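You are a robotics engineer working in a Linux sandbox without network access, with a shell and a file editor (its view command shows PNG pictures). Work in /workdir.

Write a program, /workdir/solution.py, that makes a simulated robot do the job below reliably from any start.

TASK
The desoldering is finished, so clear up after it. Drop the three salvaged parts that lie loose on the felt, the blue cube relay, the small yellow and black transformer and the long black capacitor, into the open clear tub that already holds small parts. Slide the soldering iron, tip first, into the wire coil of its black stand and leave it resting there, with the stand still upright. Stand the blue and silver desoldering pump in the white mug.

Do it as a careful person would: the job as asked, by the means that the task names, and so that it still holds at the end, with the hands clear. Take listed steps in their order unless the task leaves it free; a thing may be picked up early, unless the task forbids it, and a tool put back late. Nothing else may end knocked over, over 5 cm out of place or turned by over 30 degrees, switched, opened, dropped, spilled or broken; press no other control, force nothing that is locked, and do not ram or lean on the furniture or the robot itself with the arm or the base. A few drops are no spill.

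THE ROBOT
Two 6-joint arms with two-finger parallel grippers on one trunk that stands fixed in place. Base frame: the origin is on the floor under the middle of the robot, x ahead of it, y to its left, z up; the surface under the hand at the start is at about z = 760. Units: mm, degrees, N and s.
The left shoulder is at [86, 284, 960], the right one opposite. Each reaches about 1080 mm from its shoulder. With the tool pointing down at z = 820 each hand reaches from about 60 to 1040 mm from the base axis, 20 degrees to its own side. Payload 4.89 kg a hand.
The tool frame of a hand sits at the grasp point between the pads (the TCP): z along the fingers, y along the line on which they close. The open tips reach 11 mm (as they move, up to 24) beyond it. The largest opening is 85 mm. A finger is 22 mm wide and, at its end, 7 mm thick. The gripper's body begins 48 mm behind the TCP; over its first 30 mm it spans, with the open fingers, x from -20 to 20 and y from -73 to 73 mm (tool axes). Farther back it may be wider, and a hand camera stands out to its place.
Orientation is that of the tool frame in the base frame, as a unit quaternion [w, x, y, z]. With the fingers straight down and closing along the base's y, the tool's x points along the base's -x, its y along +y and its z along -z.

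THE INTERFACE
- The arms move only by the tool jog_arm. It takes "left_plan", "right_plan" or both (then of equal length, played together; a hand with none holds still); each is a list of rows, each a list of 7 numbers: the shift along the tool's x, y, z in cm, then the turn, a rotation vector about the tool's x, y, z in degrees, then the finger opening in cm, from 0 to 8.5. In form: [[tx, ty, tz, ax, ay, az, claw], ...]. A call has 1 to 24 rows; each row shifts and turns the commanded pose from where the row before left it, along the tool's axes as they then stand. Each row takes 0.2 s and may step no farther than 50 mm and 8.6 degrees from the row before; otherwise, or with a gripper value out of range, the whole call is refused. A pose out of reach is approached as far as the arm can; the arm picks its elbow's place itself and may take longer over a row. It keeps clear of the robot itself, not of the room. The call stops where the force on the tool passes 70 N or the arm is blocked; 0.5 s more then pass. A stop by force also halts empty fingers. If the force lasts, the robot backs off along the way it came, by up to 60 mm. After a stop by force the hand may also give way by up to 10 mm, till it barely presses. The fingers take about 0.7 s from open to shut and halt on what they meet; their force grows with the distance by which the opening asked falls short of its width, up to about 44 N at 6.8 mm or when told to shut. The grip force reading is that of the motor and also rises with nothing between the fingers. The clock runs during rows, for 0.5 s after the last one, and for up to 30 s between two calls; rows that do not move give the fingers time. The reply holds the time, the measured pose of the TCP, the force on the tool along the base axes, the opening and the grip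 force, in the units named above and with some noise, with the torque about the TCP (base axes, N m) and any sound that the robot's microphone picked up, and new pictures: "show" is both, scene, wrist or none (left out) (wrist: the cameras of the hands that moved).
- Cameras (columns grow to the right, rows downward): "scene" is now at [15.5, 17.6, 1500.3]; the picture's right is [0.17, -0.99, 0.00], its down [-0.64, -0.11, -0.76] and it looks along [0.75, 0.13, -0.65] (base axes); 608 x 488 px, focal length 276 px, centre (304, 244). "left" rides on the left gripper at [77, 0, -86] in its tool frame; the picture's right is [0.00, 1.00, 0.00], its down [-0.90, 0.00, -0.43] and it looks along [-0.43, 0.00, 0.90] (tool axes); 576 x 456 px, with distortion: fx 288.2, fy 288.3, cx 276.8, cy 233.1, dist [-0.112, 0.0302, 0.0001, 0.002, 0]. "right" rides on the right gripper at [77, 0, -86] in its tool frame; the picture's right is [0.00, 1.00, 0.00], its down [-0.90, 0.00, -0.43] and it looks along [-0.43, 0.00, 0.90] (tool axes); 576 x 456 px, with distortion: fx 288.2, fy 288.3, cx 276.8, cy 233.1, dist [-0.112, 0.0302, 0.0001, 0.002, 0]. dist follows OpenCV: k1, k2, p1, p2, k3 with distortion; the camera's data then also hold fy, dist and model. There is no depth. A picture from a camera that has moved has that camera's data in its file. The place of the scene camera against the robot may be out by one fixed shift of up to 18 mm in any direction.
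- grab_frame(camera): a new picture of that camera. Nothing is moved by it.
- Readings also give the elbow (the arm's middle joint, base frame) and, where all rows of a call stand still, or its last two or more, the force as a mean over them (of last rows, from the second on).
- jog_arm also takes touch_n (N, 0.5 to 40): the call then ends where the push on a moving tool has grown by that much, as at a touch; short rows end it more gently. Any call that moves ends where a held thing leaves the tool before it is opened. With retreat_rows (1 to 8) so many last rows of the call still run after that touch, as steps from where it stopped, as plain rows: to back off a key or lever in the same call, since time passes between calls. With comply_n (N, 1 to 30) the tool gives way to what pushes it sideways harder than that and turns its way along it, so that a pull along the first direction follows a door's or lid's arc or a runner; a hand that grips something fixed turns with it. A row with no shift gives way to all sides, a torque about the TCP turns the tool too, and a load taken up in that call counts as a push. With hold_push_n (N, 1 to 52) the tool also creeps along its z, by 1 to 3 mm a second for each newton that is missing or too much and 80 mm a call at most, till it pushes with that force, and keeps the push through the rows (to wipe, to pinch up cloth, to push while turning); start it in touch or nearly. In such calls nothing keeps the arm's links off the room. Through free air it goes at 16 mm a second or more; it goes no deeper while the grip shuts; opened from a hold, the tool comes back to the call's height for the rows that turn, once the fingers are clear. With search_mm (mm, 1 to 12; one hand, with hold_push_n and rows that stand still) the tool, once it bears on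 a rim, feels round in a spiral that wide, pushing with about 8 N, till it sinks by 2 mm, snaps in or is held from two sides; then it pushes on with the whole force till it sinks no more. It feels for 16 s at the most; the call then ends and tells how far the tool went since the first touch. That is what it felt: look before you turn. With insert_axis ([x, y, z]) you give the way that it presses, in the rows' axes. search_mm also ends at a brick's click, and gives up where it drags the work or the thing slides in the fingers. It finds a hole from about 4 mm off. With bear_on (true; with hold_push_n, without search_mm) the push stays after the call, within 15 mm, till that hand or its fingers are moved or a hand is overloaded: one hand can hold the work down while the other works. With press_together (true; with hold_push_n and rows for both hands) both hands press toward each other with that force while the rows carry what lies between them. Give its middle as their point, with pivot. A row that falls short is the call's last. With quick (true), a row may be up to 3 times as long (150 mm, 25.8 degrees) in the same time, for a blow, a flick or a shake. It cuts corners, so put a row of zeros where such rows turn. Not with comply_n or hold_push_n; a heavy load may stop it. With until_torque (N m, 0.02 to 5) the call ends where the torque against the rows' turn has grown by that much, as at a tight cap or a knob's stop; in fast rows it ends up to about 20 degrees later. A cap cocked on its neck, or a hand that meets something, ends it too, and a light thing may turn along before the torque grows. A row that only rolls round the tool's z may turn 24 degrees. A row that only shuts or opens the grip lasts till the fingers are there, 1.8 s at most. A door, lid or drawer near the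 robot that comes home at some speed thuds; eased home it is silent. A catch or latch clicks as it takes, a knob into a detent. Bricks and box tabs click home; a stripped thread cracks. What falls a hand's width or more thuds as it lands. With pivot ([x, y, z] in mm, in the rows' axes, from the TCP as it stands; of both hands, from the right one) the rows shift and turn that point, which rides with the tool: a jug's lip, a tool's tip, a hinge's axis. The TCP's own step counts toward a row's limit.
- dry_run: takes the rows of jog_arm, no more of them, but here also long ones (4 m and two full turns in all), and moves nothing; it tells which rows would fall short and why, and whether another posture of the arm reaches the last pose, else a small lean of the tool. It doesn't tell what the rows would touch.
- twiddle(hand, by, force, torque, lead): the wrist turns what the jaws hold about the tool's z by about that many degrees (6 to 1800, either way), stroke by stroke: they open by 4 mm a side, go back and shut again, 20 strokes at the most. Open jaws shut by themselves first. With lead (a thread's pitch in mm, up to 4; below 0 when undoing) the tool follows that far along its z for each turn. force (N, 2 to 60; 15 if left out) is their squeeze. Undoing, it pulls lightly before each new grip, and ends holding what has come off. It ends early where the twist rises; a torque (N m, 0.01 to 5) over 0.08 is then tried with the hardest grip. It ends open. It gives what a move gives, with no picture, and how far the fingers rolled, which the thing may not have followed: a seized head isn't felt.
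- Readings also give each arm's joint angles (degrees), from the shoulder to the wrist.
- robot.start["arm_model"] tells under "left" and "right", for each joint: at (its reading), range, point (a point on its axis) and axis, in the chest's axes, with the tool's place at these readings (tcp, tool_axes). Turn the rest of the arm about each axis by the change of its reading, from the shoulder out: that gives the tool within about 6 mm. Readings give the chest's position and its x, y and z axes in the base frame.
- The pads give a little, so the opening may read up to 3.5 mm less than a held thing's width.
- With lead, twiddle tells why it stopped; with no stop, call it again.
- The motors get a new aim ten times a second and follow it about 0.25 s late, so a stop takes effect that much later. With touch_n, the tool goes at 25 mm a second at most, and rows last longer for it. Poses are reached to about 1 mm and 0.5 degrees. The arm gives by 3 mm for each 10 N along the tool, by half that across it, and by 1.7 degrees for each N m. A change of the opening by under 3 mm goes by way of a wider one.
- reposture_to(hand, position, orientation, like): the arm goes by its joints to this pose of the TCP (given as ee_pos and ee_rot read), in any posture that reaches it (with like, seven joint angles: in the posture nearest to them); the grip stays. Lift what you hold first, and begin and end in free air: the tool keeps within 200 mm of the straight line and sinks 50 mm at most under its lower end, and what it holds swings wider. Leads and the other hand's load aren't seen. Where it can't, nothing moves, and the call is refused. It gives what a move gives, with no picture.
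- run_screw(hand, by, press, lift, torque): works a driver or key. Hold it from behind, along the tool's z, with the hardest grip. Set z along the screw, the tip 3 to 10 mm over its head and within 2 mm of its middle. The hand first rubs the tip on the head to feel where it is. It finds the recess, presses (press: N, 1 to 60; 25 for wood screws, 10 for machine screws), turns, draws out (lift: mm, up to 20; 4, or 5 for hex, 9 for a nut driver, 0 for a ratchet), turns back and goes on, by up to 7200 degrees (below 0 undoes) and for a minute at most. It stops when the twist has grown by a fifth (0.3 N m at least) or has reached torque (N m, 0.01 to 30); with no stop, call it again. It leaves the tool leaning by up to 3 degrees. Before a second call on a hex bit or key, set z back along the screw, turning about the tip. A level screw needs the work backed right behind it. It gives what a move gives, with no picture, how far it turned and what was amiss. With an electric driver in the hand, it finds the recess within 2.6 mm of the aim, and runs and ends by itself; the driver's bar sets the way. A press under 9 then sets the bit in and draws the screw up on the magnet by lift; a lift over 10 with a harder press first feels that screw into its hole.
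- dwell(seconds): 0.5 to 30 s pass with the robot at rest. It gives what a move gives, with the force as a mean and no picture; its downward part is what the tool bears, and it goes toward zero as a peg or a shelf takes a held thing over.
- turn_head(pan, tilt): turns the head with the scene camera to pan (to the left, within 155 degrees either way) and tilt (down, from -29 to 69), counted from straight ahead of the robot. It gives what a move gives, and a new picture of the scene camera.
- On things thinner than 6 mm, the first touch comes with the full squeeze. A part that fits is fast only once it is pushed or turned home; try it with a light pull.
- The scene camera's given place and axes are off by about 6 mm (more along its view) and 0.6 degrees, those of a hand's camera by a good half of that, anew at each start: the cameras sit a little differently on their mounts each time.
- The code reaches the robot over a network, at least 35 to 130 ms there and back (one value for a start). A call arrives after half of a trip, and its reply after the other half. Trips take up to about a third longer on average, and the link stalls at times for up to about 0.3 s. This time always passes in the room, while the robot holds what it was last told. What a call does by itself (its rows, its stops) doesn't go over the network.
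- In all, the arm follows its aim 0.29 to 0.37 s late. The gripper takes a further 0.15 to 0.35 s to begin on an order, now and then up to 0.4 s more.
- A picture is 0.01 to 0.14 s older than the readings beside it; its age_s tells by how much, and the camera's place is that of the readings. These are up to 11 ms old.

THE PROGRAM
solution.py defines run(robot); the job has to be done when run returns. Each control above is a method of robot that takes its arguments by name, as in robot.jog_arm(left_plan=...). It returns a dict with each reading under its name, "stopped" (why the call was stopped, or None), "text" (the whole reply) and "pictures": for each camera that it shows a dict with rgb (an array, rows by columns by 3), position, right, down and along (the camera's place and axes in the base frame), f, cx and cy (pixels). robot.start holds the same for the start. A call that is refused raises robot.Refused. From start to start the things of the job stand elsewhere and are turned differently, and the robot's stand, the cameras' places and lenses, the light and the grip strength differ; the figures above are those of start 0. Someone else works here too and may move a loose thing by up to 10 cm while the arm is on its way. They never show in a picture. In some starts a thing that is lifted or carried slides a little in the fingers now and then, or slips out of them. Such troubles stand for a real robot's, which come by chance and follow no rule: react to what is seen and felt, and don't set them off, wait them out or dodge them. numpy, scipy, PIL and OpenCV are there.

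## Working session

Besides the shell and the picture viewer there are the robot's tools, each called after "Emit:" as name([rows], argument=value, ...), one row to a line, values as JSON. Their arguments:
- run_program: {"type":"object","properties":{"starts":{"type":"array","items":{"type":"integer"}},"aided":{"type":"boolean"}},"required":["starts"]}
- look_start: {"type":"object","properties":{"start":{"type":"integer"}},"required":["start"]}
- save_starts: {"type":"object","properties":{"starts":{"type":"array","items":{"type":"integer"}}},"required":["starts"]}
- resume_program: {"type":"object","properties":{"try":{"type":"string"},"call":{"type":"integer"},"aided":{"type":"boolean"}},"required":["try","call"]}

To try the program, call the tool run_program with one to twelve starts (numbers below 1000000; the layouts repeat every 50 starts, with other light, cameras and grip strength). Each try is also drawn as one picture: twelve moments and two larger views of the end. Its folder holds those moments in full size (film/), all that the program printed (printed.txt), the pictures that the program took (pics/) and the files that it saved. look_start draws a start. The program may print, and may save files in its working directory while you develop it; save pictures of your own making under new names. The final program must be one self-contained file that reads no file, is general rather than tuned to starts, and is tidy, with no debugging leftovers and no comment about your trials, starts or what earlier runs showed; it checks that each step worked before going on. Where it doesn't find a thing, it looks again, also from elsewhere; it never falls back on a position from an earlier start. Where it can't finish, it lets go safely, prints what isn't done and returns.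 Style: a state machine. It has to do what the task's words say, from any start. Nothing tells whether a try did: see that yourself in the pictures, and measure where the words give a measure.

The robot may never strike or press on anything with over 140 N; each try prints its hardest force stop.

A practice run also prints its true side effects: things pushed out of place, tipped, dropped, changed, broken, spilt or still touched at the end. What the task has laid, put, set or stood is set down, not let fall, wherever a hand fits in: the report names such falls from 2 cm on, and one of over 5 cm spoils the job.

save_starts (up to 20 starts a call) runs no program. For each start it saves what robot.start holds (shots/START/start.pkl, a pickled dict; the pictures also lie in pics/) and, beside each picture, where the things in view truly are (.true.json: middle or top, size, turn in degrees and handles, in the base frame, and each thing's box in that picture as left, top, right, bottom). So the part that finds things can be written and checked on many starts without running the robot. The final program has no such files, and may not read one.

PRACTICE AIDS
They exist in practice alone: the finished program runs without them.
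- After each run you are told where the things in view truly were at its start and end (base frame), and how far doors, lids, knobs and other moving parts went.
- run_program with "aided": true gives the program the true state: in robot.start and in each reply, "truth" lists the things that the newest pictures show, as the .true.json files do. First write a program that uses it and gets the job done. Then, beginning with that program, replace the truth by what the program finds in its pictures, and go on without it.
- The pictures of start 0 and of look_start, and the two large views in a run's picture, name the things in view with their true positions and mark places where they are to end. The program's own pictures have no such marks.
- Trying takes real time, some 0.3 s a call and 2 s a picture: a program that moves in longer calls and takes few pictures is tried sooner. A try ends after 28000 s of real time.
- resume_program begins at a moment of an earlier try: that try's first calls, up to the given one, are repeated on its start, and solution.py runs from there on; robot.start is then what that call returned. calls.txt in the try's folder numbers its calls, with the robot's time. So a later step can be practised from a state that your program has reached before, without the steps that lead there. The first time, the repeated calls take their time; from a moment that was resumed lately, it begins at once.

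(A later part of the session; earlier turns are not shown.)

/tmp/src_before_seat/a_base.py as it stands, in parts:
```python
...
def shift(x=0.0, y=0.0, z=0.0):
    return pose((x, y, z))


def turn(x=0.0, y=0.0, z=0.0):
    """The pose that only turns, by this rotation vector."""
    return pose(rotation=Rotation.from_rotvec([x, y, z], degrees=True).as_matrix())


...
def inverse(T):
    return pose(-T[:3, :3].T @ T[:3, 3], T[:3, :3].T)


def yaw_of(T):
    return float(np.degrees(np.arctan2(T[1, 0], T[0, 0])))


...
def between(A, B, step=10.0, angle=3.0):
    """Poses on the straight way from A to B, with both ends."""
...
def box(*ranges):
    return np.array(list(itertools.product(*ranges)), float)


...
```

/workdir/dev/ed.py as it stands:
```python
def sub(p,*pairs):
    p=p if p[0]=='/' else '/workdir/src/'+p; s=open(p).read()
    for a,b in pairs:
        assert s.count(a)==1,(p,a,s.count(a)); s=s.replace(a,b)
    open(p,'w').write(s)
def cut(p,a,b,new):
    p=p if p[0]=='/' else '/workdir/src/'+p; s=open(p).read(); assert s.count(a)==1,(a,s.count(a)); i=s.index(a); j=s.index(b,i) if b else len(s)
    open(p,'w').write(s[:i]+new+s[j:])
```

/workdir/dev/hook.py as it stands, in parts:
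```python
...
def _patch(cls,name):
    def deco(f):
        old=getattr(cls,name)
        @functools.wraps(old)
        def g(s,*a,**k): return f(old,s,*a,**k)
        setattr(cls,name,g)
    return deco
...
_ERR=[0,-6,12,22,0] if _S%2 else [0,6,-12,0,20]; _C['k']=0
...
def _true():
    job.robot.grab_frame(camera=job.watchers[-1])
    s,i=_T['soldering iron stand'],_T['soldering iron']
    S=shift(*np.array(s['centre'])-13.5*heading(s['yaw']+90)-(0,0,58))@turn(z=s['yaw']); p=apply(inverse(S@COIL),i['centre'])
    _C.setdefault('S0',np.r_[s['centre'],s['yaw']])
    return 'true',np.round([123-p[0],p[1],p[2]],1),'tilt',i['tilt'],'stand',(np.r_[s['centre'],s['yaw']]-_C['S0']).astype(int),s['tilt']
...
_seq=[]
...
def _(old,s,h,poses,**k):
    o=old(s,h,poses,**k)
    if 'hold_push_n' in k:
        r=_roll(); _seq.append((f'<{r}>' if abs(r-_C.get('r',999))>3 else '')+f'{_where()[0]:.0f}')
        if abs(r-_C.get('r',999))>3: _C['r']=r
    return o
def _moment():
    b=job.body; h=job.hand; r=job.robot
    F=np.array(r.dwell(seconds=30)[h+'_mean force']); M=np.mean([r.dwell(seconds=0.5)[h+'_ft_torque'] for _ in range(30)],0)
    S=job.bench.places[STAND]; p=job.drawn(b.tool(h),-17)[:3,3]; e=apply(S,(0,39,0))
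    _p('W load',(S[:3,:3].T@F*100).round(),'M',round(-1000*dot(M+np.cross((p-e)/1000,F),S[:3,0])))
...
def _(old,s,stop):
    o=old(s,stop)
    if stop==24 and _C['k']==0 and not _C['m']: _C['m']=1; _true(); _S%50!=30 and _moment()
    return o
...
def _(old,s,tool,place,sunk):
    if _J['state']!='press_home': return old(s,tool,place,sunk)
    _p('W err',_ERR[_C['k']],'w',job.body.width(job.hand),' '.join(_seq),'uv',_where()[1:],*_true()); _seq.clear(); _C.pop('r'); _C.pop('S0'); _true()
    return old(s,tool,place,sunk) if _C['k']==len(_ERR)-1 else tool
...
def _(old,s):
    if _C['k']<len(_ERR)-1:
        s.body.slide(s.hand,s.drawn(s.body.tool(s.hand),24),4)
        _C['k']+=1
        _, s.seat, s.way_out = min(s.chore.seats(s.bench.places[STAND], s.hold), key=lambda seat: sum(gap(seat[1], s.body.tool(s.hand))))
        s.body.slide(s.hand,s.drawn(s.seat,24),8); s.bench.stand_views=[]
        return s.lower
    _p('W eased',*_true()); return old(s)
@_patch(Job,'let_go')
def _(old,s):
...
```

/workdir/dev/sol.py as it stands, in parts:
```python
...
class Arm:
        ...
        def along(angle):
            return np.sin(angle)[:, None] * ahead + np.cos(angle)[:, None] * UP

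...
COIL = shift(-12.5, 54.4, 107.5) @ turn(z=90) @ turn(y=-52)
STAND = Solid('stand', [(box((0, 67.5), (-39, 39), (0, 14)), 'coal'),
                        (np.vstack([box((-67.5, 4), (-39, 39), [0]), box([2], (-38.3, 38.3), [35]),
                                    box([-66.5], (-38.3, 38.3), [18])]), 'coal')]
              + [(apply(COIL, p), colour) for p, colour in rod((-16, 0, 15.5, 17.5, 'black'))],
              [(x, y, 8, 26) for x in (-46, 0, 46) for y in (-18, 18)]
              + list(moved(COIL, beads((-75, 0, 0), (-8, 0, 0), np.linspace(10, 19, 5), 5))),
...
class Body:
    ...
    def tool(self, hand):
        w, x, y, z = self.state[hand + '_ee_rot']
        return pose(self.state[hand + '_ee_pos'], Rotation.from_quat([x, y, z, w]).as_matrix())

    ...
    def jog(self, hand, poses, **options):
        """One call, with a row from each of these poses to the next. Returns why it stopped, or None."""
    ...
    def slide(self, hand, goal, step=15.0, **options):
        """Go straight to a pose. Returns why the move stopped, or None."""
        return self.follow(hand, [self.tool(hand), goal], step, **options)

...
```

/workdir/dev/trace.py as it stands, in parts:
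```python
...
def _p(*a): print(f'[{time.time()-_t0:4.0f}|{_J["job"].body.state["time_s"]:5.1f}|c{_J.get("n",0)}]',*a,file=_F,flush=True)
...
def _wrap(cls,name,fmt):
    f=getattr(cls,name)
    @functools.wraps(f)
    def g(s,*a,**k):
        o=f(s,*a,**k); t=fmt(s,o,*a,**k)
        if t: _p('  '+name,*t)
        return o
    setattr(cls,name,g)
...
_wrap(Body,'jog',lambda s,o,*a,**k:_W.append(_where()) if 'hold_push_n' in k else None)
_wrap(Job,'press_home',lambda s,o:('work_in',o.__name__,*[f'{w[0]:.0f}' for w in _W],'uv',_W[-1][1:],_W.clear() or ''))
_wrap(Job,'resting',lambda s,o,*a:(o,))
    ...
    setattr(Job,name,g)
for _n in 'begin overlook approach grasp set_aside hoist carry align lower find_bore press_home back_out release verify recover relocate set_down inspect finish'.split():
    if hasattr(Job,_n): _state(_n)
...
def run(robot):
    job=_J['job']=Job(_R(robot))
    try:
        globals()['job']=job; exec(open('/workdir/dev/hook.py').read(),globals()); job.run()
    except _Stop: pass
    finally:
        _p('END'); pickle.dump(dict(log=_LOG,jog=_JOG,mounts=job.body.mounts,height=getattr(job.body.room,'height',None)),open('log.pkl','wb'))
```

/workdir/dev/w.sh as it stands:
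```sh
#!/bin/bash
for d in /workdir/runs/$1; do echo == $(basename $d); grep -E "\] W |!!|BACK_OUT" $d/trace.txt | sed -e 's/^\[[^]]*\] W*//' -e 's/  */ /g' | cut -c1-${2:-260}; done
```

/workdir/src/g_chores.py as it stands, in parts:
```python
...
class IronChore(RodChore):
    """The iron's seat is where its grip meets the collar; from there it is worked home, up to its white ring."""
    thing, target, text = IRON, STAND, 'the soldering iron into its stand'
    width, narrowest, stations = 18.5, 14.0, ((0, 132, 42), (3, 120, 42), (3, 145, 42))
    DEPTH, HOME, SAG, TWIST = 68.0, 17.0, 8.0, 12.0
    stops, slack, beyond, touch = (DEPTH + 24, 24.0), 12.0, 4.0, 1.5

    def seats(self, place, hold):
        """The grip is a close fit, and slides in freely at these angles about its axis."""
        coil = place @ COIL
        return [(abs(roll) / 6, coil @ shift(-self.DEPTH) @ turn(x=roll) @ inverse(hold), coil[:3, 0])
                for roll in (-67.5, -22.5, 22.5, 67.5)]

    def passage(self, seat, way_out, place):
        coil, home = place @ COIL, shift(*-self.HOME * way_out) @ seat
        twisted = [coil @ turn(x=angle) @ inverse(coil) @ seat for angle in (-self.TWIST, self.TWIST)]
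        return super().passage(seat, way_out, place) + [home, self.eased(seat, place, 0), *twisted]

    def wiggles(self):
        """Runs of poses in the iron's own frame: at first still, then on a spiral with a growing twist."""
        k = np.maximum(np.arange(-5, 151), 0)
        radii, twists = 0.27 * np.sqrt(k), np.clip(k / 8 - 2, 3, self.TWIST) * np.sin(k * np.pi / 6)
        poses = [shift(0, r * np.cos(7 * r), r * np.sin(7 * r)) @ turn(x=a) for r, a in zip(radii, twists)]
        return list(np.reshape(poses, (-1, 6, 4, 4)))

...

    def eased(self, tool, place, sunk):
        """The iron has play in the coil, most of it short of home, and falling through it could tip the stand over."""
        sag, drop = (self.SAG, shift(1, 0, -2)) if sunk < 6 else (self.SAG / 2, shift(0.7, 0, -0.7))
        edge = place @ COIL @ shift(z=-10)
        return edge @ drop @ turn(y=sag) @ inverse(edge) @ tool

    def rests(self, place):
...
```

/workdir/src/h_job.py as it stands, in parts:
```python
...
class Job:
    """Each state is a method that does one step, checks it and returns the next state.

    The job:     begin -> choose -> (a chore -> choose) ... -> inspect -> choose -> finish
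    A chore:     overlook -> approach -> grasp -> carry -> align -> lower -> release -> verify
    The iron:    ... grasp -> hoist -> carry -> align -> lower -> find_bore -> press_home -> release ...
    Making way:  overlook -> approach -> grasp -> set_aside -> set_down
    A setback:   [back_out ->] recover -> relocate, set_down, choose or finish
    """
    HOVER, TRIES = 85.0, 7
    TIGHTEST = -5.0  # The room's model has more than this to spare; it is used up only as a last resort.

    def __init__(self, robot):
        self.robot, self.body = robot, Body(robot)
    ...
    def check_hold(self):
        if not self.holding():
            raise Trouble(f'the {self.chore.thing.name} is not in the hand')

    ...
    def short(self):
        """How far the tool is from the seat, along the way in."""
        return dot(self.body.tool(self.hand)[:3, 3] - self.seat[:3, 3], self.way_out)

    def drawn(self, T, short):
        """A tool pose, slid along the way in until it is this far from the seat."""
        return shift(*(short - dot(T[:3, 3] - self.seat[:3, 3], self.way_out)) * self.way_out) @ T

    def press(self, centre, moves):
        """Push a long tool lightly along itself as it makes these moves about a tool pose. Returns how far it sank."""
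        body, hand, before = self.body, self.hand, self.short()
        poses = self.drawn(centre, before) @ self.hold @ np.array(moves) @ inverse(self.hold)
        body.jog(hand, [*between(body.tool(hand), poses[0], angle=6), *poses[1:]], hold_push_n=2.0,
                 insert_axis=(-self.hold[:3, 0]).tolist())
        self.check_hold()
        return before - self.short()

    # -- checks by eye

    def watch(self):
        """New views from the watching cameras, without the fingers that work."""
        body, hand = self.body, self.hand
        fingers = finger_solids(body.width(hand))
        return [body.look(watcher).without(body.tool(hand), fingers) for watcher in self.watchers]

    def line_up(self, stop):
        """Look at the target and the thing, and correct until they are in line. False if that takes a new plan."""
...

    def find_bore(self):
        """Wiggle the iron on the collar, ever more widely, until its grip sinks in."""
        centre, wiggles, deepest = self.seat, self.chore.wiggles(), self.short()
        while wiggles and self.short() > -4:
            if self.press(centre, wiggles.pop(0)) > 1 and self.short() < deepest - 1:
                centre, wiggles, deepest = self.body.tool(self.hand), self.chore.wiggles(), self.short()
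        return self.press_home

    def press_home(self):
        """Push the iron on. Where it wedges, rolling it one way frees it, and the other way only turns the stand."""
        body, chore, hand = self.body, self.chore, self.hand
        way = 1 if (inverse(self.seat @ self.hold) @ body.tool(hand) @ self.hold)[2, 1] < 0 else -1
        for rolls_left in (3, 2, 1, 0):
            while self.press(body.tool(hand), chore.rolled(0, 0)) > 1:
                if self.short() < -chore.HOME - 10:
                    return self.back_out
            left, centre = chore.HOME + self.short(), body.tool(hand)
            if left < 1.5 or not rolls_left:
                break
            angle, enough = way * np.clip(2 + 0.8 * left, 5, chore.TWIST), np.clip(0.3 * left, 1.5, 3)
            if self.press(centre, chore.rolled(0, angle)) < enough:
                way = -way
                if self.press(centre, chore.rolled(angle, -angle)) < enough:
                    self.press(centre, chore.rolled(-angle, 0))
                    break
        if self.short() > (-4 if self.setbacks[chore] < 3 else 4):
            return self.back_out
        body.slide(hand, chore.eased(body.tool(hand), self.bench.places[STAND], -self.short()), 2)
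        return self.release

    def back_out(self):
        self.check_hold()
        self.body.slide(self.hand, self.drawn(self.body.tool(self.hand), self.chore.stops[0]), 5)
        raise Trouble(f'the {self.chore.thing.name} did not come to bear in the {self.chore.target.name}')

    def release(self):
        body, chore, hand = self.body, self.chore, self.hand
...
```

```bash
cd /workdir; dev/w.sh '054*' 300 | sed -e 's/Trouble//' -e 's/ uv \[[^]]*\]//' -e 's/\([0-9][0-9]\)\( \1\)\{2,\}/\1*/g'
```

```text
== 054_start133
 load [ 7. 0. -90.] M 55
 err 0 w 18.8 <22>69 68 69 70 73 74 <33>74 <11>78 78 <4>79 <19>82 84 85 true [84.1 0.9 -5.2] tilt 52 stand [-3 5 1 -4] 1
 err -6 w 18.4 <16>69 70 75 81 82 <12>83 <21>84 <17>85 true [86.6 2.3 -1.9] tilt 52 stand [-1 0 -1 -3] 0
 err 12 w 18.4 <35>68* 69 71* 74 74 <45>75 <24>81 83 85 85 true [84.1 -2.5 -3.5] tilt 53 stand [-4 -1 1 5] 1
 err 22 w 18.4 <45>67 67 68* 69 69 70* 69* 71* 72 72 71* 72 72 <57>72 <33>73 <44>73 true [70. -1.6 -3.7] tilt 63 stand [-6 4 -1 2] 0
 err 0 w 18.4 <22>72 80 85 85 true [86.7 -0.4 -0.2] tilt 54 stand [-1 0 0 0] 0
 eased true [87.6 -0.8 -5.5] tilt 51 stand [0 0 1 0] 1
 open true [86.9 -0.4 -3.2] tilt 52 stand [0 0 0 0] 0
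 end true [87.4 -0.8 -2.5] tilt 52 stand [0 0 0 0] 0
== 054_start180
 err 0 w 18.4 <23>72 77 85 85 true [86.7 -0.4 -0.2] tilt 55 stand [0 0 0 0] 0
 err 6 w 18.4 <28>77 78 <36>79 <21>81 <28>86 true [85.7 -2.4 -1.4] tilt 55 stand [ 4 -6 0 5] 0
 err -12 w 18.4 <11>69 69 70 70 71 70 70 71 71 72 73 <-1>73 <22>73 <10>73 true [69.8 -0.2 -3.9] tilt 51 stand [-6 2 0 1] 0
 err 0 w 18.4 <23>69 69 70 74 82 85 86 true [86.5 0.2 -0.4] tilt 55 stand [-1 0 0 0] 0
 err 20 w 18.6 <42>69 69 70 71* 72 72 <54>73 <31>73 <42>75 true [72.9 0.2 -4.9] tilt 60 stand [-4 -2 1 4] 1
 eased true [72.5 0.1 -8.6] tilt 58 stand [ 1 -1 0 0] 3
 open true [72.5 0.1 -8.6] tilt 58 stand [ 1 -1 0 0] 3
 end true [72.5 0.1 -8.6] tilt 58 stand [ 1 -1 0 0] 3
== 054_start57
 load [ 11. -2. -61.] M 21
 err 0 w 18.4 <23>80 85 85 true [86.1 0.1 -0.9] tilt 55 stand [0 0 0 0] 0
 err -6 w 18.4 <17>79 80 <10>80 <23>81 <17>83 true [84.8 1.9 -1. ] tilt 53 stand [ 4 -1 0 -2] 0
 err 12 w 18.4 <35>68 68 69 69 70* 71* 72* <23>72 <46>73 <35>73 true [70.3 -0.7 -3.3] tilt 60 stand [-2 -1 0 2] 0
 err 22 w 18.4 <45>68 68 69* 70 70 71* 70 70 69 69 71* 72* <33>73 <56>74 <45>73 true [69.7 0.2 -4. ] tilt 63 stand [-7 3 0 2] 0
 err 0 w 18.4 <23>72 77 84 85 true [86.5 -0.6 -0.4] tilt 55 stand [0 0 0 1] 0
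 eased true [87. 0.2 -3.1] tilt 52 stand [1 0 0 0] 0
 open true [86.2 0.2 -2.4] tilt 52 stand [1 0 0 0] 0
 end true [86.2 0.2 -2.4] tilt 52 stand [1 0 0 0] 0
== 054_start60
 load [ 12. -2. -91.] M 58
 err 0 w 18.7 <-22>71 76 83 84 true [86.7 -0.4 -0.2] tilt 55 stand [0 0 0 0] 0
 err 6 w 18.7 <-16>67 68 69 73 78 79 <-10>80 <-24>81 <-17>82 true [83.1 -2.5 -1.6] tilt 52 stand [-1 0 0 3] 0
 err -12 w 18.2 <-35>68 71 72 74 73 <-46>74 <-23>78 79 79 <-17>80 <-29>82 82 <-34>83 <-24>84 <-29>85 true [84.8 0.4 -2.6] tilt 54 stand [-1 7 0 -6] 0
 err 0 w 18.2 <-22>76 83 85 85 true [87. -1.6 0.2] tilt 55 stand [ 0 -1 0 0] 0
 err 20 w 18.7 <-3>69* 70* 71 72* <9>73 <-15>76 79 79 <-21>82 83 84 true [83.1 -2.2 -3.1] tilt 51 stand [0 5 0 0] 0
 eased true [ 82.5 -1.8 -10.4] tilt 48 stand [-2 2 2 -1] 4
 open true [82.6 -1.1 -7.1] tilt 51 stand [-4 4 1 -1] 2
 end true [82.6 -1.1 -7.1] tilt 51 stand [-4 4 1 -1] 2
== 054_start64
 load [ -0. 2. -77.] M 45
 err 0 w 18.4 <22>69 72 74 77 80 83 85 86 true [86.4 -1.3 -0.6] tilt 54 stand [0 0 0 0] 0
 err 6 w 18.4 <29>69 69 70 73 78 79 <35>80 <22>81 <28>85 true [84.9 -2.4 -0.8] tilt 56 stand [ 3 -6 0 5] 0
 err -12 w 18.4 <11>73 73 <0>75 <22>78 <11>79 true [78.2 2.5 -1.3] tilt 51 stand [-1 1 0 -4] 0
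 err 0 w 18.4 <22>71 75 82 86 87 true [86.9 0.1 0.1] tilt 55 stand [ 3 -4 0 3] 0
BACK_OUT iron
!! ('the iron did not come to bear in the stand')
 err 20 w 18.4 <-2>69 70* 71 70 71 70 71 72 72 <-15>73 <10>73 <-2>73 true [69.6 -1.2 -4.2] tilt 51 stand [ 6 -6 0 -1] 0
 eased true [ 68.3 -0.2 -12.3] tilt 44 stand [1 0 0 0] 0
 open true [ 68.9 -0.6 -11.6] tilt 44 stand [1 0 0 0] 0
 end true [ 68.9 -0.6 -11.6] tilt 44 stand [1 0 0 0] 0
== 054_start89
 load [ -5. 1. -88.] M 53
 err 0 w 18.4 <22>67 67 68 68 71 75 84 85 85 true [86.4 0.5 -2.2] tilt 53 stand [-1 1 0 0] 0
BACK_OUT iron
!! ('the iron did not come to bear in the stand')
 err -6 w 18.4 <17>77 77 <8>78 <25>79 <17>81 true [83.4 0.1 -4.4] tilt 51 stand [-6 7 1 0] 0
 err 12 w 18.4 <34>69* 70 69 70 71 72* 73 73 <46>73 <23>80 88 89 89 true [86. 0.7 -2.7] tilt 53 stand [10 -3 -1 1] 0
 err 22 w 18.9 <0>69 70* 71 73 73 <-12>76 76 <-17>78 <-4>82 81 <2>81 <-8>84 84 true [78.4 -1.6 -5.9] tilt 49 stand [-10 -2 1 5] 1
BACK_OUT iron
!! ('the iron did not come to bear in the stand')
!! ('the iron is not in line with the stand')
!! ('no room at the stand')
 open true [373. -89.6 171.4] tilt 7 stand [22 19 -1 30] 0
 err 0 w 18.4 <22>68 68 69 69 70 69* 71* 72 71 74 77 80 84 84 true [84.6 -0.8 -1.2] tilt 56 stand [19 18 0 32] 2
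 eased true [82.9 -0.6 -5. ] tilt 53 stand [0 0 0 0] 1
 open true [87. -0.8 -3. ] tilt 52 stand [-1 0 -1 0] 0
 end true [87. -0.8 -3. ] tilt 52 stand [-1 0 -1 0] 0
```

```bash
cd /workdir
cd dev; python - <<'E'
from ed import *
cut('g_chores.py','    def wiggles(self):','    def eased(','''    def strokes(self):
        """Runs of moves in the coil's frame that feel for the bore, lane by lane and at several angles.

        They all go down the collar's face, because a stroke up it would push the stand along.
        """
        lanes = sorted(box((0, self.TWIST, -self.TWIST), 0.9 * np.arange(-2, 3)),
                       key=lambda lane: abs(lane[0]) / 10 + abs(lane[1]))
        return [[shift(lift, side, height) @ turn(x=roll) for height in np.interp(range(8), (wait, 5), (top, top - 1.4))]
                for roll, side in lanes for top, lift, wait in ((2.4, 1, 2), (1.0, 0, 0), (-0.4, 0, 0))]

''')
sub('g_chores.py',('68.0, 17.0, 8.0, 12.0','68.0, 17.0, 8.0, 14.0'),('(DEPTH + 24, 24.0), 12.0, 4.0, 1.5','(DEPTH + 24, 24.0), 12.0, -1.5, 1.5'),
('''        coil, home = place @ COIL, shift(*-self.HOME * way_out) @ seat
        twisted = [coil @ turn(x=angle) @ inverse(coil) @ seat for angle in (-self.TWIST, self.TWIST)]
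''','''        home = shift(*-self.HOME * way_out) @ seat
        twisted = [about(place @ COIL, turn(x=angle)) @ seat for angle in (-self.TWIST, self.TWIST)]
'''),
('''        edge = place @ COIL @ shift(z=-10)
        return edge @ drop @ turn(y=sag) @ inverse(edge) @ tool
''','''        return about(place @ COIL @ shift(z=-10), drop @ turn(y=sag)) @ tool
'''))
sub('a_base.py',('''def yaw_of(T):''','''def about(frame, move):
    """A move that is given in the axes of a frame, in those of the base."""
    return frame @ move @ inverse(frame)


def yaw_of(T):'''))
cut('h_job.py','    def find_bore(self):','    def back_out(self):','''    def find_bore(self):
        """Press the iron on the collar, and stroke it over that until its grip sinks in."""
        coil, highest = self.bench.places[STAND] @ COIL, -2.0
        for stroke in [[shift()] * 10, *self.chore.strokes()]:
            self.press([about(coil, move) @ self.seat for move in stroke])
            if self.short() < highest - 2:
                return self.press_home
            highest = max(highest, min(self.short(), 1))
        return self.back_out if self.setbacks[self.chore] < 3 or self.short() > 4 else self.ease

    def press_home(self):
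        """Push the iron on. Where it wedges, rolling it one way frees it, and the other way only turns the stand."""
        body, chore, hand = self.body, self.chore, self.hand
        way = 1 if (inverse(self.seat @ self.hold) @ body.tool(hand) @ self.hold)[2, 1] < 0 else -1
        for rolls_left in (3, 2, 1, 0):
            while self.press([body.tool(hand)] * 10) > 1:
                if self.short() < -chore.HOME - 10:
                    return self.back_out
            left = chore.HOME + self.short()
            if left < 2 or not rolls_left:
                break
            angle = way * np.clip(0.6 * left, 4, 8)
            if not self.freed(angle):
                way = -way
                if not self.freed(-2 * angle):
                    self.freed(angle)
                    break
        return self.ease

    def ease(self):
        """Let the iron's rear end sink to where it will rest."""
        body, hand = self.body, self.hand
        body.slide(hand, self.chore.eased(body.tool(hand), self.bench.places[STAND], -self.short()), 2)
        return self.release

''')
cut('h_job.py','    def press(self, centre, moves):','    # -- checks by eye','''    def press(self, poses):
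        """Push a long tool lightly along itself, through these poses at its present depth. Returns how far it sank."""
        body, hand, before = self.body, self.hand, self.short()
        poses = shift(*before * self.way_out) @ np.array(poses)
        body.jog(hand, [*between(body.tool(hand), poses[0], angle=8), *poses[1:]], hold_push_n=2.0,
                 insert_axis=(-self.hold[:3, 0]).tolist())
        self.check_hold()
        return before - self.short()

    def freed(self, angle):
        """Roll a long tool about itself. Returns whether it sinks after that."""
        body, hand = self.body, self.hand
        body.slide(hand, body.tool(hand) @ about(self.hold, turn(x=angle)), 8)
        return self.press([self.drawn(body.tool(hand), 0)] * 10) > 1.5

''')
sub('h_job.py',("while self.press([body.tool(hand)] * 10) > 1:","while self.press([self.drawn(body.tool(hand), 0)] * 10) > 1:"),('find_bore -> press_home -> release','find_bore -> press_home -> ease -> release'))
sub('/workdir/dev/trace.py',("_wrap(Job,'press_home',lambda s,o:('work_in',o.__name__,","_wrap(Job,'ease',lambda s,o:('work_in',o.__name__,"),("press_home back_out","press_home ease back_out"))
sub('/workdir/dev/hook.py',("!='press_home'","!='ease'"),("_S%50!=30 and _moment()","0 and _moment()"),
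("@_patch(Job,'let_go')","@_patch(Job,'back_out')\ndef _(old,s):\n    _p('W bo',_ERR[_C['k']],' '.join(_seq),*_true()); _seq.clear(); return old(s)\n@_patch(Job,'let_go')"),
("s.bench.stand_views=[]\n","s.bench.stand_views=[]\n        s.line_up(24) or s.line_up(24)\n"))
E
cd ..; python dev/build.py dev/trace.py
```

```text
(no output)
```

Emit:
run_program(starts=[230,183,114,107,139], aided=true)

```text
start 230: the program ran to its end; ended at 437 s after 215 calls; force stops 0; side effects: none; picture: runs/055_start230/film.png
truly, at the start (base frame, mm): small yellow transformer middle [620.0, 180.0, 768.0], turned -90.0 degrees; clear parts tub middle [746.0, 247.0, 788.0], turned -62.0 degrees; blue relay middle [462.0, 387.0, 767.0], turned -94.0 degrees; long black capacitor middle [520.0, 170.0, 766.0], turned -90.0 degrees; soldering iron middle [690.0, -330.0, 771.0], turned 96.0 degrees; iron stand coil top [746.0, -27.0, 803.0], turned -117.0 degrees; blue desoldering pump middle [579.0, 71.0, 770.0], turned -1.0 degrees; mug middle [912.0, 121.0, 807.0], turned 27.0 degrees; soldering iron stand middle [749.0, -42.0, 818.0], turned -117.0 degrees; black speaker cabinet middle [661.0, 528.0, 945.0], turned -90.0 degrees; rosin lump middle [618.0, 300.0, 764.0], turned -90.0 degrees; desoldering pump release button middle [574.0, 71.0, 784.0], slid to -0.0 (shut 0.0, open 3.0); desoldering pump plunger middle [615.0, 70.0, 774.0], slid to 45.0 (shut 0.0, open 48.0); black transistor middle [733.0, 272.0, 766.0], turned -12.0 degrees; soldering iron heat dial middle [684.0, -273.0, 780.0], turned to 150.0 degrees (shut 0.0, open 250.0); black capacitor middle [750.0, 275.0, 770.0], turned 63.0 degrees
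truly, at the end (base frame, mm): clear parts tub middle [746.0, 247.0, 788.0], turned -62.0 degrees; blue relay middle [462.0, 387.0, 767.0], turned -94.0 degrees; long black capacitor middle [520.0, 170.0, 766.0], turned -90.0 degrees; soldering iron middle [848.0, -71.0, 898.0], turned -23.0 degrees; iron stand coil top [756.0, -32.0, 805.0], turned -113.0 degrees; blue desoldering pump middle [579.0, 71.0, 770.0], turned -1.0 degrees; mug middle [912.0, 121.0, 807.0], turned 27.0 degrees; soldering iron stand middle [761.0, -47.0, 820.0], turned -113.0 degrees; soldering iron heat dial middle [882.0, -95.0, 938.0], turned to 150.0 degrees (shut 0.0, open 250.0); soldering iron cord middle [888.0, -258.0, 885.0]; brass wool middle [765.0, -200.0, 781.0], slid to -0.0 (shut 0.0, open 14.0); brass wool tip cleaner middle [765.0, -200.0, 775.0], turned -90.0 degrees; black flux brush middle [931.0, -172.0, 764.0], turned -87.0 degrees; tweezers leg middle [902.0, -36.0, 764.0], turned to -0.0 degrees (shut 0.0, open 5.0); steel tweezers middle [908.0, -45.0, 764.0], turned -90.0 degrees; solder wire reel middle [852.0, -313.0, 774.0], turned -110.0 degrees
truly, parts that move: desoldering pump release button slides from 0 (shut) to 3 (open) mm: -0 at the start, -0 to -0 on the way, -0 at the end; desoldering pump plunger slides from 0 (shut) to 48 (open) mm: 45 at the start, 45 to 45 on the way, 45 at the end; soldering iron heat dial turns from 0 (shut) to 250 (open) degrees: 150 at the start, 150 to 150 on the way, 150 at the end; brass wool slides from 0 (shut) to 14 (open) mm: -0 at the start, -0 to -0 on the way, -0 at the end; tweezers leg turns from 0 (shut) to 5 (open) degrees: -0 at the start, -0 to -0 on the way, -0 at the end; left bench drawer slides from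 0 (shut) to 320 (open) mm: 92 at the start, 92 to 92 on the way, 92 at the end

start 183: the program ran to its end; ended at 640 s after 279 calls; force stops 0; side effects: stand was pushed out of place; picture: runs/055_start183/film.png
truly, at the start (base frame, mm): small yellow transformer middle [620.0, 130.0, 768.0], turned -90.0 degrees; clear parts tub middle [730.0, 155.0, 788.0], turned -17.0 degrees; blue relay middle [667.0, 262.0, 767.0], turned 112.0 degrees; long black capacitor middle [520.0, 120.0, 766.0], turned -90.0 degrees; soldering iron middle [580.0, -244.0, 771.0], turned 16.0 degrees; iron stand coil top [746.0, -77.0, 803.0], turned -117.0 degrees; blue desoldering pump middle [579.0, 21.0, 770.0], turned -1.0 degrees; mug middle [907.0, 88.0, 807.0], turned -39.0 degrees; soldering iron stand middle [749.0, -92.0, 818.0], turned -117.0 degrees; black speaker cabinet middle [661.0, 477.0, 945.0], turned -90.0 degrees; soldering iron heat dial middle [635.0, -228.0, 780.0], turned to 150.0 degrees (shut 0.0, open 250.0); brass wool middle [765.0, -250.0, 781.0], slid to -0.0 (shut 0.0, open 14.0); brass wool tip cleaner middle [765.0, -250.0, 775.0], turned -90.0 degrees; desoldering pump release button middle [574.0, 21.0, 784.0], slid to -0.0 (shut 0.0, open 3.0); soldering iron cord middle [656.0, -402.0, 785.0]; desoldering pump plunger middle [615.0, 20.0, 774.0], slid to 45.0 (shut 0.0, open 48.0)
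truly, at the end (base frame, mm): small yellow transformer middle [620.0, 130.0, 768.0], turned -90.0 degrees; clear parts tub middle [730.0, 155.0, 788.0], turned -17.0 degrees; blue relay middle [667.0, 262.0, 767.0], turned 112.0 degrees; long black capacitor middle [520.0, 120.0, 766.0], turned -90.0 degrees; soldering iron middle [757.0, -117.0, 787.0], turned -40.0 degrees; iron stand coil top [811.0, -83.0, 803.0], turned -109.0 degrees; blue desoldering pump middle [579.0, 21.0, 770.0], turned -1.0 degrees; mug middle [907.0, 88.0, 807.0], turned -39.0 degrees; soldering iron stand middle [817.0, -98.0, 818.0], turned -109.0 degrees; black speaker cabinet middle [661.0, 477.0, 945.0], turned -90.0 degrees
truly, parts that move: soldering iron heat dial turns from 0 (shut) to 250 (open) degrees: 150 at the start, 150 to 150 on the way, 150 at the end; brass wool slides from 0 (shut) to 14 (open) mm: -0 at the start, -0 to -0 on the way, -0 at the end; desoldering pump release button slides from 0 (shut) to 3 (open) mm: -0 at the start, -0 to -0 on the way, -0 at the end; desoldering pump plunger slides from 0 (shut) to 48 (open) mm: 45 at the start, 45 to 45 on the way, 45 at the end; tweezers leg turns from 0 (shut) to 5 (open) degrees: -0 at the start, -0 to -0 on the way, -0 at the end; left bench drawer slides from 0 (shut) to 320 (open) mm: 92 at the start, 92 to 92 on the way, 92 at the end
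back_out: the iron did not come to bear in the stand
back_out: the iron did not come to bear in the stand
align: the iron is not in line with the stand
carry: no room at the stand
approach: the iron is no longer there
grasp: the fingers met something on the way to the iron
approach: the iron is no longer there
Not done: the soldering iron into its stand

start 114: the program ran to its end; ended at 419 s after 207 calls; force stops 0; side effects: none; picture: runs/055_start114/film.png
truly, at the start (base frame, mm): small yellow transformer middle [570.0, 180.0, 768.0], turned -90.0 degrees; clear parts tub middle [663.0, 298.0, 788.0], turned 93.0 degrees; blue relay middle [507.0, 28.0, 767.0], turned -28.0 degrees; long black capacitor middle [470.0, 170.0, 766.0], turned -90.0 degrees; soldering iron middle [523.0, -374.0, 771.0], turned -180.0 degrees; iron stand coil top [696.0, -27.0, 803.0], turned -117.0 degrees; blue desoldering pump middle [529.0, 71.0, 770.0], turned -1.0 degrees; mug middle [867.0, 138.0, 807.0], turned 129.0 degrees; soldering iron stand middle [699.0, -42.0, 818.0], turned -117.0 degrees; black speaker cabinet middle [611.0, 528.0, 945.0], turned -90.0 degrees; rosin lump middle [568.0, 300.0, 764.0], turned -90.0 degrees; pale yellow disc capacitor middle [657.0, 319.0, 776.0], turned 112.0 degrees; dark green capacitor middle [643.0, 322.0, 770.0], turned 93.0 degrees; dark purple capacitor middle [654.0, 299.0, 770.0], turned 143.0 degrees; black capacitor middle [648.0, 274.0, 770.0], turned -142.0 degrees; red film capacitor middle [672.0, 327.0, 767.0], turned 163.0 degrees
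truly, at the end (base frame, mm): clear parts tub middle [663.0, 298.0, 788.0], turned 93.0 degrees; long black capacitor middle [470.0, 170.0, 766.0], turned -90.0 degrees; soldering iron middle [769.0, -62.0, 895.0], turned -24.0 degrees; iron stand coil top [699.0, -32.0, 803.0], turned -112.0 degrees; blue desoldering pump middle [529.0, 71.0, 770.0], turned -1.0 degrees; mug middle [867.0, 138.0, 807.0], turned 129.0 degrees; soldering iron stand middle [704.0, -47.0, 818.0], turned -112.0 degrees; soldering iron heat dial middle [795.0, -78.0, 944.0], turned to 150.0 degrees (shut 0.0, open 250.0); brass wool middle [715.0, -200.0, 781.0], slid to -0.0 (shut 0.0, open 14.0); brass wool tip cleaner middle [715.0, -200.0, 775.0], turned -90.0 degrees; tweezers leg middle [852.0, -36.0, 764.0], turned to -0.0 degrees (shut 0.0, open 5.0); solder slug middle [604.0, 6.0, 761.0], turned -10.0 degrees; steel tweezers middle [858.0, -45.0, 764.0], turned -90.0 degrees; soldering iron cord middle [739.0, -299.0, 813.0]; black flux brush middle [881.0, -172.0, 764.0], turned -87.0 degrees; solder wire reel middle [802.0, -313.0, 774.0], turned -110.0 degrees
truly, parts that move: brass wool slides from 0 (shut) to 14 (open) mm: -0 at the start, -0 to -0 on the way, -0 at the end; desoldering pump release button slides from 0 (shut) to 3 (open) mm: -0 at the start, -0 to -0 on the way, -0 at the end; desoldering pump plunger slides from 0 (shut) to 48 (open) mm: 45 at the start, 45 to 45 on the way, 45 at the end; soldering iron heat dial turns from 0 (shut) to 250 (open) degrees: 150 at the start, 150 to 150 on the way, 150 at the end; tweezers leg turns from 0 (shut) to 5 (open) degrees: -0 at the start, -0 to -0 on the way, -0 at the end; left bench drawer slides from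 0 (shut) to 320 (open) mm: 92 at the start, 92 to 92 on the way, 92 at the end

start 107: the program ran to its end; ended at 465 s after 210 calls; force stops 0; side effects: none; picture: runs/055_start107/film.png
truly, at the start (base frame, mm): small yellow transformer middle [620.0, 180.0, 768.0], turned -90.0 degrees; clear parts tub middle [719.0, 270.0, 788.0], turned -173.0 degrees; blue relay middle [551.0, 355.0, 767.0], turned 177.0 degrees; long black capacitor middle [520.0, 170.0, 766.0], turned -90.0 degrees; soldering iron middle [581.0, -292.0, 771.0], turned 163.0 degrees; iron stand coil top [746.0, -27.0, 803.0], turned -117.0 degrees; blue desoldering pump middle [579.0, 71.0, 770.0], turned -1.0 degrees; mug middle [849.0, 140.0, 807.0], turned 9.0 degrees; soldering iron stand middle [749.0, -42.0, 818.0], turned -117.0 degrees; black speaker cabinet middle [661.0, 528.0, 945.0], turned -90.0 degrees; rosin lump middle [618.0, 300.0, 764.0], turned -90.0 degrees; desoldering pump release button middle [574.0, 71.0, 784.0], slid to -0.0 (shut 0.0, open 3.0); pale yellow disc capacitor middle [699.0, 263.0, 776.0], turned -154.0 degrees; soldering iron heat dial middle [527.0, -275.0, 780.0], turned to 150.0 degrees (shut 0.0, open 250.0); desoldering pump plunger middle [615.0, 70.0, 774.0], slid to 45.0 (shut 0.0, open 48.0); dark purple capacitor middle [718.0, 261.0, 770.0], turned -124.0 degrees
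truly, at the end (base frame, mm): clear parts tub middle [719.0, 270.0, 788.0], turned -173.0 degrees; blue relay middle [551.0, 355.0, 767.0], turned 177.0 degrees; long black capacitor middle [520.0, 170.0, 766.0], turned -90.0 degrees; soldering iron middle [817.0, -61.0, 894.0], turned -28.0 degrees; iron stand coil top [750.0, -26.0, 803.0], turned -118.0 degrees; blue desoldering pump middle [579.0, 71.0, 770.0], turned -1.0 degrees; mug middle [849.0, 140.0, 807.0], turned 9.0 degrees; soldering iron stand middle [753.0, -41.0, 818.0], turned -118.0 degrees; soldering iron heat dial middle [842.0, -79.0, 943.0], turned to 150.0 degrees (shut 0.0, open 250.0); brass wool middle [765.0, -200.0, 781.0], slid to -0.0 (shut 0.0, open 14.0); brass wool tip cleaner middle [765.0, -200.0, 775.0], turned -90.0 degrees; tweezers leg middle [902.0, -36.0, 764.0], turned to -0.0 degrees (shut 0.0, open 5.0); steel tweezers middle [908.0, -45.0, 764.0], turned -90.0 degrees; soldering iron cord middle [846.0, -278.0, 829.0]; black flux brush middle [928.0, -172.0, 764.0], turned -86.0 degrees; solder wire reel middle [852.0, -313.0, 774.0], turned -110.0 degrees
truly, parts that move: desoldering pump release button slides from 0 (shut) to 3 (open) mm: -0 at the start, -0 to -0 on the way, -0 at the end; soldering iron heat dial turns from 0 (shut) to 250 (open) degrees: 150 at the start, 150 to 150 on the way, 150 at the end; desoldering pump plunger slides from 0 (shut) to 48 (open) mm: 45 at the start, 45 to 45 on the way, 45 at the end; brass wool slides from 0 (shut) to 14 (open) mm: -0 at the start, -0 to -0 on the way, -0 at the end; tweezers leg turns from 0 (shut) to 5 (open) degrees: -0 at the start, -0 to -0 on the way, -0 at the end; left bench drawer slides from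 0 (shut) to 320 (open) mm: 92 at the start, 92 to 92 on the way, 92 at the end

start 139: the program ran to its end; ended at 494 s after 244 calls; force stops 0; side effects: stand was pushed out of place; picture: runs/055_start139/film.png
truly, at the start (base frame, mm): small yellow transformer middle [670.0, 180.0, 768.0], turned -90.0 degrees; clear parts tub middle [768.0, 269.0, 788.0], turned -160.0 degrees; blue relay middle [700.0, 125.0, 767.0], turned -108.0 degrees; long black capacitor middle [570.0, 170.0, 766.0], turned -90.0 degrees; soldering iron middle [580.0, -132.0, 771.0], turned 120.0 degrees; iron stand coil top [796.0, -27.0, 803.0], turned -117.0 degrees; blue desoldering pump middle [629.0, 71.0, 770.0], turned -1.0 degrees; mug middle [934.0, 116.0, 807.0], turned 176.0 degrees; soldering iron stand middle [799.0, -42.0, 818.0], turned -117.0 degrees; soldering iron heat dial middle [551.0, -82.0, 780.0], turned to 150.0 degrees (shut 0.0, open 250.0); black speaker cabinet middle [711.0, 528.0, 945.0], turned -90.0 degrees; soldering iron cord middle [657.0, -288.0, 767.0]; desoldering pump release button middle [624.0, 71.0, 784.0], slid to -0.0 (shut 0.0, open 3.0); desoldering pump plunger middle [665.0, 70.0, 774.0], slid to 45.0 (shut 0.0, open 48.0); rosin lump middle [668.0, 300.0, 764.0], turned -90.0 degrees; repair note middle [500.0, -223.0, 693.0]
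truly, at the end (base frame, mm): clear parts tub middle [768.0, 269.0, 788.0], turned -160.0 degrees; blue relay middle [700.0, 125.0, 767.0], turned -108.0 degrees; long black capacitor middle [570.0, 170.0, 766.0], turned -90.0 degrees; soldering iron middle [736.0, -81.0, 896.0], turned -75.0 degrees; iron stand coil top [717.0, -7.0, 803.0], turned -166.0 degrees; blue desoldering pump middle [629.0, 71.0, 770.0], turned -1.0 degrees; mug middle [934.0, 116.0, 807.0], turned 176.0 degrees; soldering iron stand middle [708.0, -19.0, 818.0], turned -166.0 degrees; soldering iron heat dial middle [741.0, -111.0, 944.0], turned to 150.0 degrees (shut 0.0, open 250.0); solder slug middle [754.0, 52.0, 761.0], turned -117.0 degrees; solder slug middle [681.0, 31.0, 761.0], turned -167.0 degrees; solder slug middle [688.0, 35.0, 761.0], turned -10.0 degrees; soldering iron cord middle [792.0, -273.0, 835.0]; brass wool middle [815.0, -200.0, 781.0], slid to -0.0 (shut 0.0, open 14.0); desoldering pump plunger middle [665.0, 70.0, 774.0], slid to 45.0 (shut 0.0, open 48.0); solder slug middle [662.0, 51.0, 761.0], turned 27.0 degrees
truly, parts that move: soldering iron heat dial turns from 0 (shut) to 250 (open) degrees: 150 at the start, 150 to 150 on the way, 150 at the end; desoldering pump release button slides from 0 (shut) to 3 (open) mm: -0 at the start, -0 to -0 on the way, -0 at the end; desoldering pump plunger slides from 0 (shut) to 48 (open) mm: 45 at the start, 45 to 45 on the way, 45 at the end; brass wool slides from 0 (shut) to 14 (open) mm: -0 at the start, -0 to -0 on the way, -0 at the end; tweezers leg turns from 0 (shut) to 5 (open) degrees: -0 at the start, -0 to -0 on the way, -0 at the end
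back_out: the iron did not come to bear in the stand
align: the iron is not in line with the stand
```

```bash
cd /workdir; dev/w.sh '055*' 330 | sed -e 's/Trouble//' -e 's/ uv \[[^]]*\]//' -e 's/\([0-9][0-9]\)\( \1\)\{2,\}/\1*/g' | grep -v -E '^ (open)|^!!|^BACK'
```

```text
== 055_start107
 err 0 w 18.3 <22>74 81 84 84 true [85.9 -0.4 0.4] tilt 56 stand [1 0 0 0] 0
 err -6 w 18.3 <16>75 79 79 <20>85 85 true [85.9 -0.4 0.4] tilt 55 stand [1 0 0 0] 0
 err 12 w 18.3 <35>68 68 69* <49>69* <20>70 69 69 <34>70* 69 69 <49>70 69 69 70* <21>70* <28>70 <12>70 <20>70 true [69.9 -0.7 -3.8] tilt 54 stand [ 0 -1 0 1] 0
 err 22 w 18.3 <0>68* 69 68 69* <14>69 70 74 76 76 <8>76 <19>79 83 85 85 true [85.8 0.6 -1.3] tilt 54 stand [-1 3 0 -3] 0
 err 0 w 18.3 <23>68 68 69 72 76 79 82 84 85 84 true [86.5 -0.2 -0.4] tilt 55 stand [ 3 -1 0 1] 0
 eased true [85.9 -0.5 -4.4] tilt 52 stand [0 0 0 0] 0
 end true [86.7 -0.1 -3.4] tilt 52 stand [0 0 0 0] 0
== 055_start114
 err 0 w 18.5 <22>69 69 71 78 84 85 85 true [85.1 -0.8 -0.6] tilt 55 stand [0 0 0 0] 0
 err 6 w 18.5 <28>69* 70 74 77 77 <24>81 82 83 <20>84 <28>85 <24>86 true [86.2 -2.6 -0.8] tilt 55 stand [ 0 -4 0 4] 0
 err -12 w 18.5 <11>69* 70* 71 71 <24>71 71 <17>71 <33>72 <25>72 true [70.2 -1.6 -3.5] tilt 56 stand [ 1 1 0 -1] 0
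 err 0 w 18.5 <22>75 83 86 86 true [86.5 -0.6 -0.4] tilt 55 stand [0 0 0 0] 0
 err 20 w 18.5 <43>69* 70 69 70 70 69 <57>70* <29>75 79 80* <24>85 86 true [85.3 -0.4 -0.3] tilt 56 stand [ 3 -3 0 1] 0
 eased true [85.1 -2.6 -3.8] tilt 53 stand [2 1 0 1] 0
 end true [85.9 -2.1 -2.8] tilt 53 stand [1 1 0 1] 0
== 055_start139
 err 0 w 18.5 <22>68 69 75 79 83 84 85 true [86.6 -1.5 -0.4] tilt 56 stand [1 0 0 1] 0
 err -6 w 18.5 <17>75 79 79 <13>80 <20>85 85 true [85.5 2.5 -0.1] tilt 54 stand [ 0 1 0 -4] 0
 err 12 w 18.5 <35>68* 69* <48>69* <21>73 78 81 84 84 true [85.6 0.1 0. ] tilt 54 stand [1 0 0 1] 0
 err 22 w 18.4 <-1>67 67 68 67 68* <13>69* <-14>70 76 76 <-9>77 <-16>80 80 81 <-9>83 <-13>83 true [81.3 -2.7 -2.2] tilt 51 stand [-6 -2 0 4] 0
 bo 0 true [52.1 -9.9 1. ] tilt 54 stand [2 0 0 0] 0
 err 0 w 18.1 <23>68 71 78 82 83 84 true [85.5 0.4 -0.1] tilt 55 stand [-87 25 0 -51] 0
 eased true [84.5 -0.3 -3. ] tilt 51 stand [ 0 -1 0 0] 0
 end true [84.5 -0.3 -3. ] tilt 52 stand [ 0 -1 0 0] 0
== 055_start183
 err 0 w 20.2 <23>68 68 69 70 71 72 <15>76 76 <9>82 83 <5>87 87 true [86.5 -2. -2. ] tilt 53 stand [-4 1 0 1] 0
 err -6 w 19.4 <17>68 68 69* <31>70 70 71 71 <22>72 <38>73 <30>73 true [72.2 1.5 -5.7] tilt 60 stand [-5 -1 1 0] 1
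 bo 12 true [71.5 -1.8 17.7] tilt 69 stand [38 -4 8 -7] 11
 err 12 w 18.3 <34>67* 68* 69 <48>72 72 <41>73 <56>74 <48>75 true [73. -1.5 -4.7] tilt 62 stand [ 8 10 0 4] 2
 bo 22 true [70.8 -0.5 2.2] tilt 62 stand [23 -8 17 -2] 3
== 055_start230
 err 0 w 18.4 <22>68 73 81 86 86 true [87. 0.5 0.2] tilt 55 stand [-1 0 0 0] 0
 err 6 w 18.4 <29>68 69* 70 70 <43>70 70 <35>70 <51>70 <43>70 true [70.1 1. -2. ] tilt 61 stand [ 8 -4 0 0] 0
 err -12 w 18.4 <56>68* 69 69 68 69* <69>69 73 76 80 83 84 true [84.7 -0.6 -1.2] tilt 77 stand [-2 1 0 1] 0
 err 0 w 18.4 <67>68* 69 69 68 69 70 75 80 85 86 86 true [87.2 -0.4 -1.2] tilt 76 stand [2 0 0 1] 0
 err 20 w 18.4 <88>68* <101>69* <74>70 70 <81>70 <66>71 <73>72 true [70.2 0.2 -3.4] tilt 80 stand [ 1 -1 0 2] 0
 eased true [ 69.5 0.2 -12.5] tilt 78 stand [1 0 1 0] 1
 end true [ 70.6 -0.6 -20.7] tilt 72 stand [ 4 -1 2 0] 3
```

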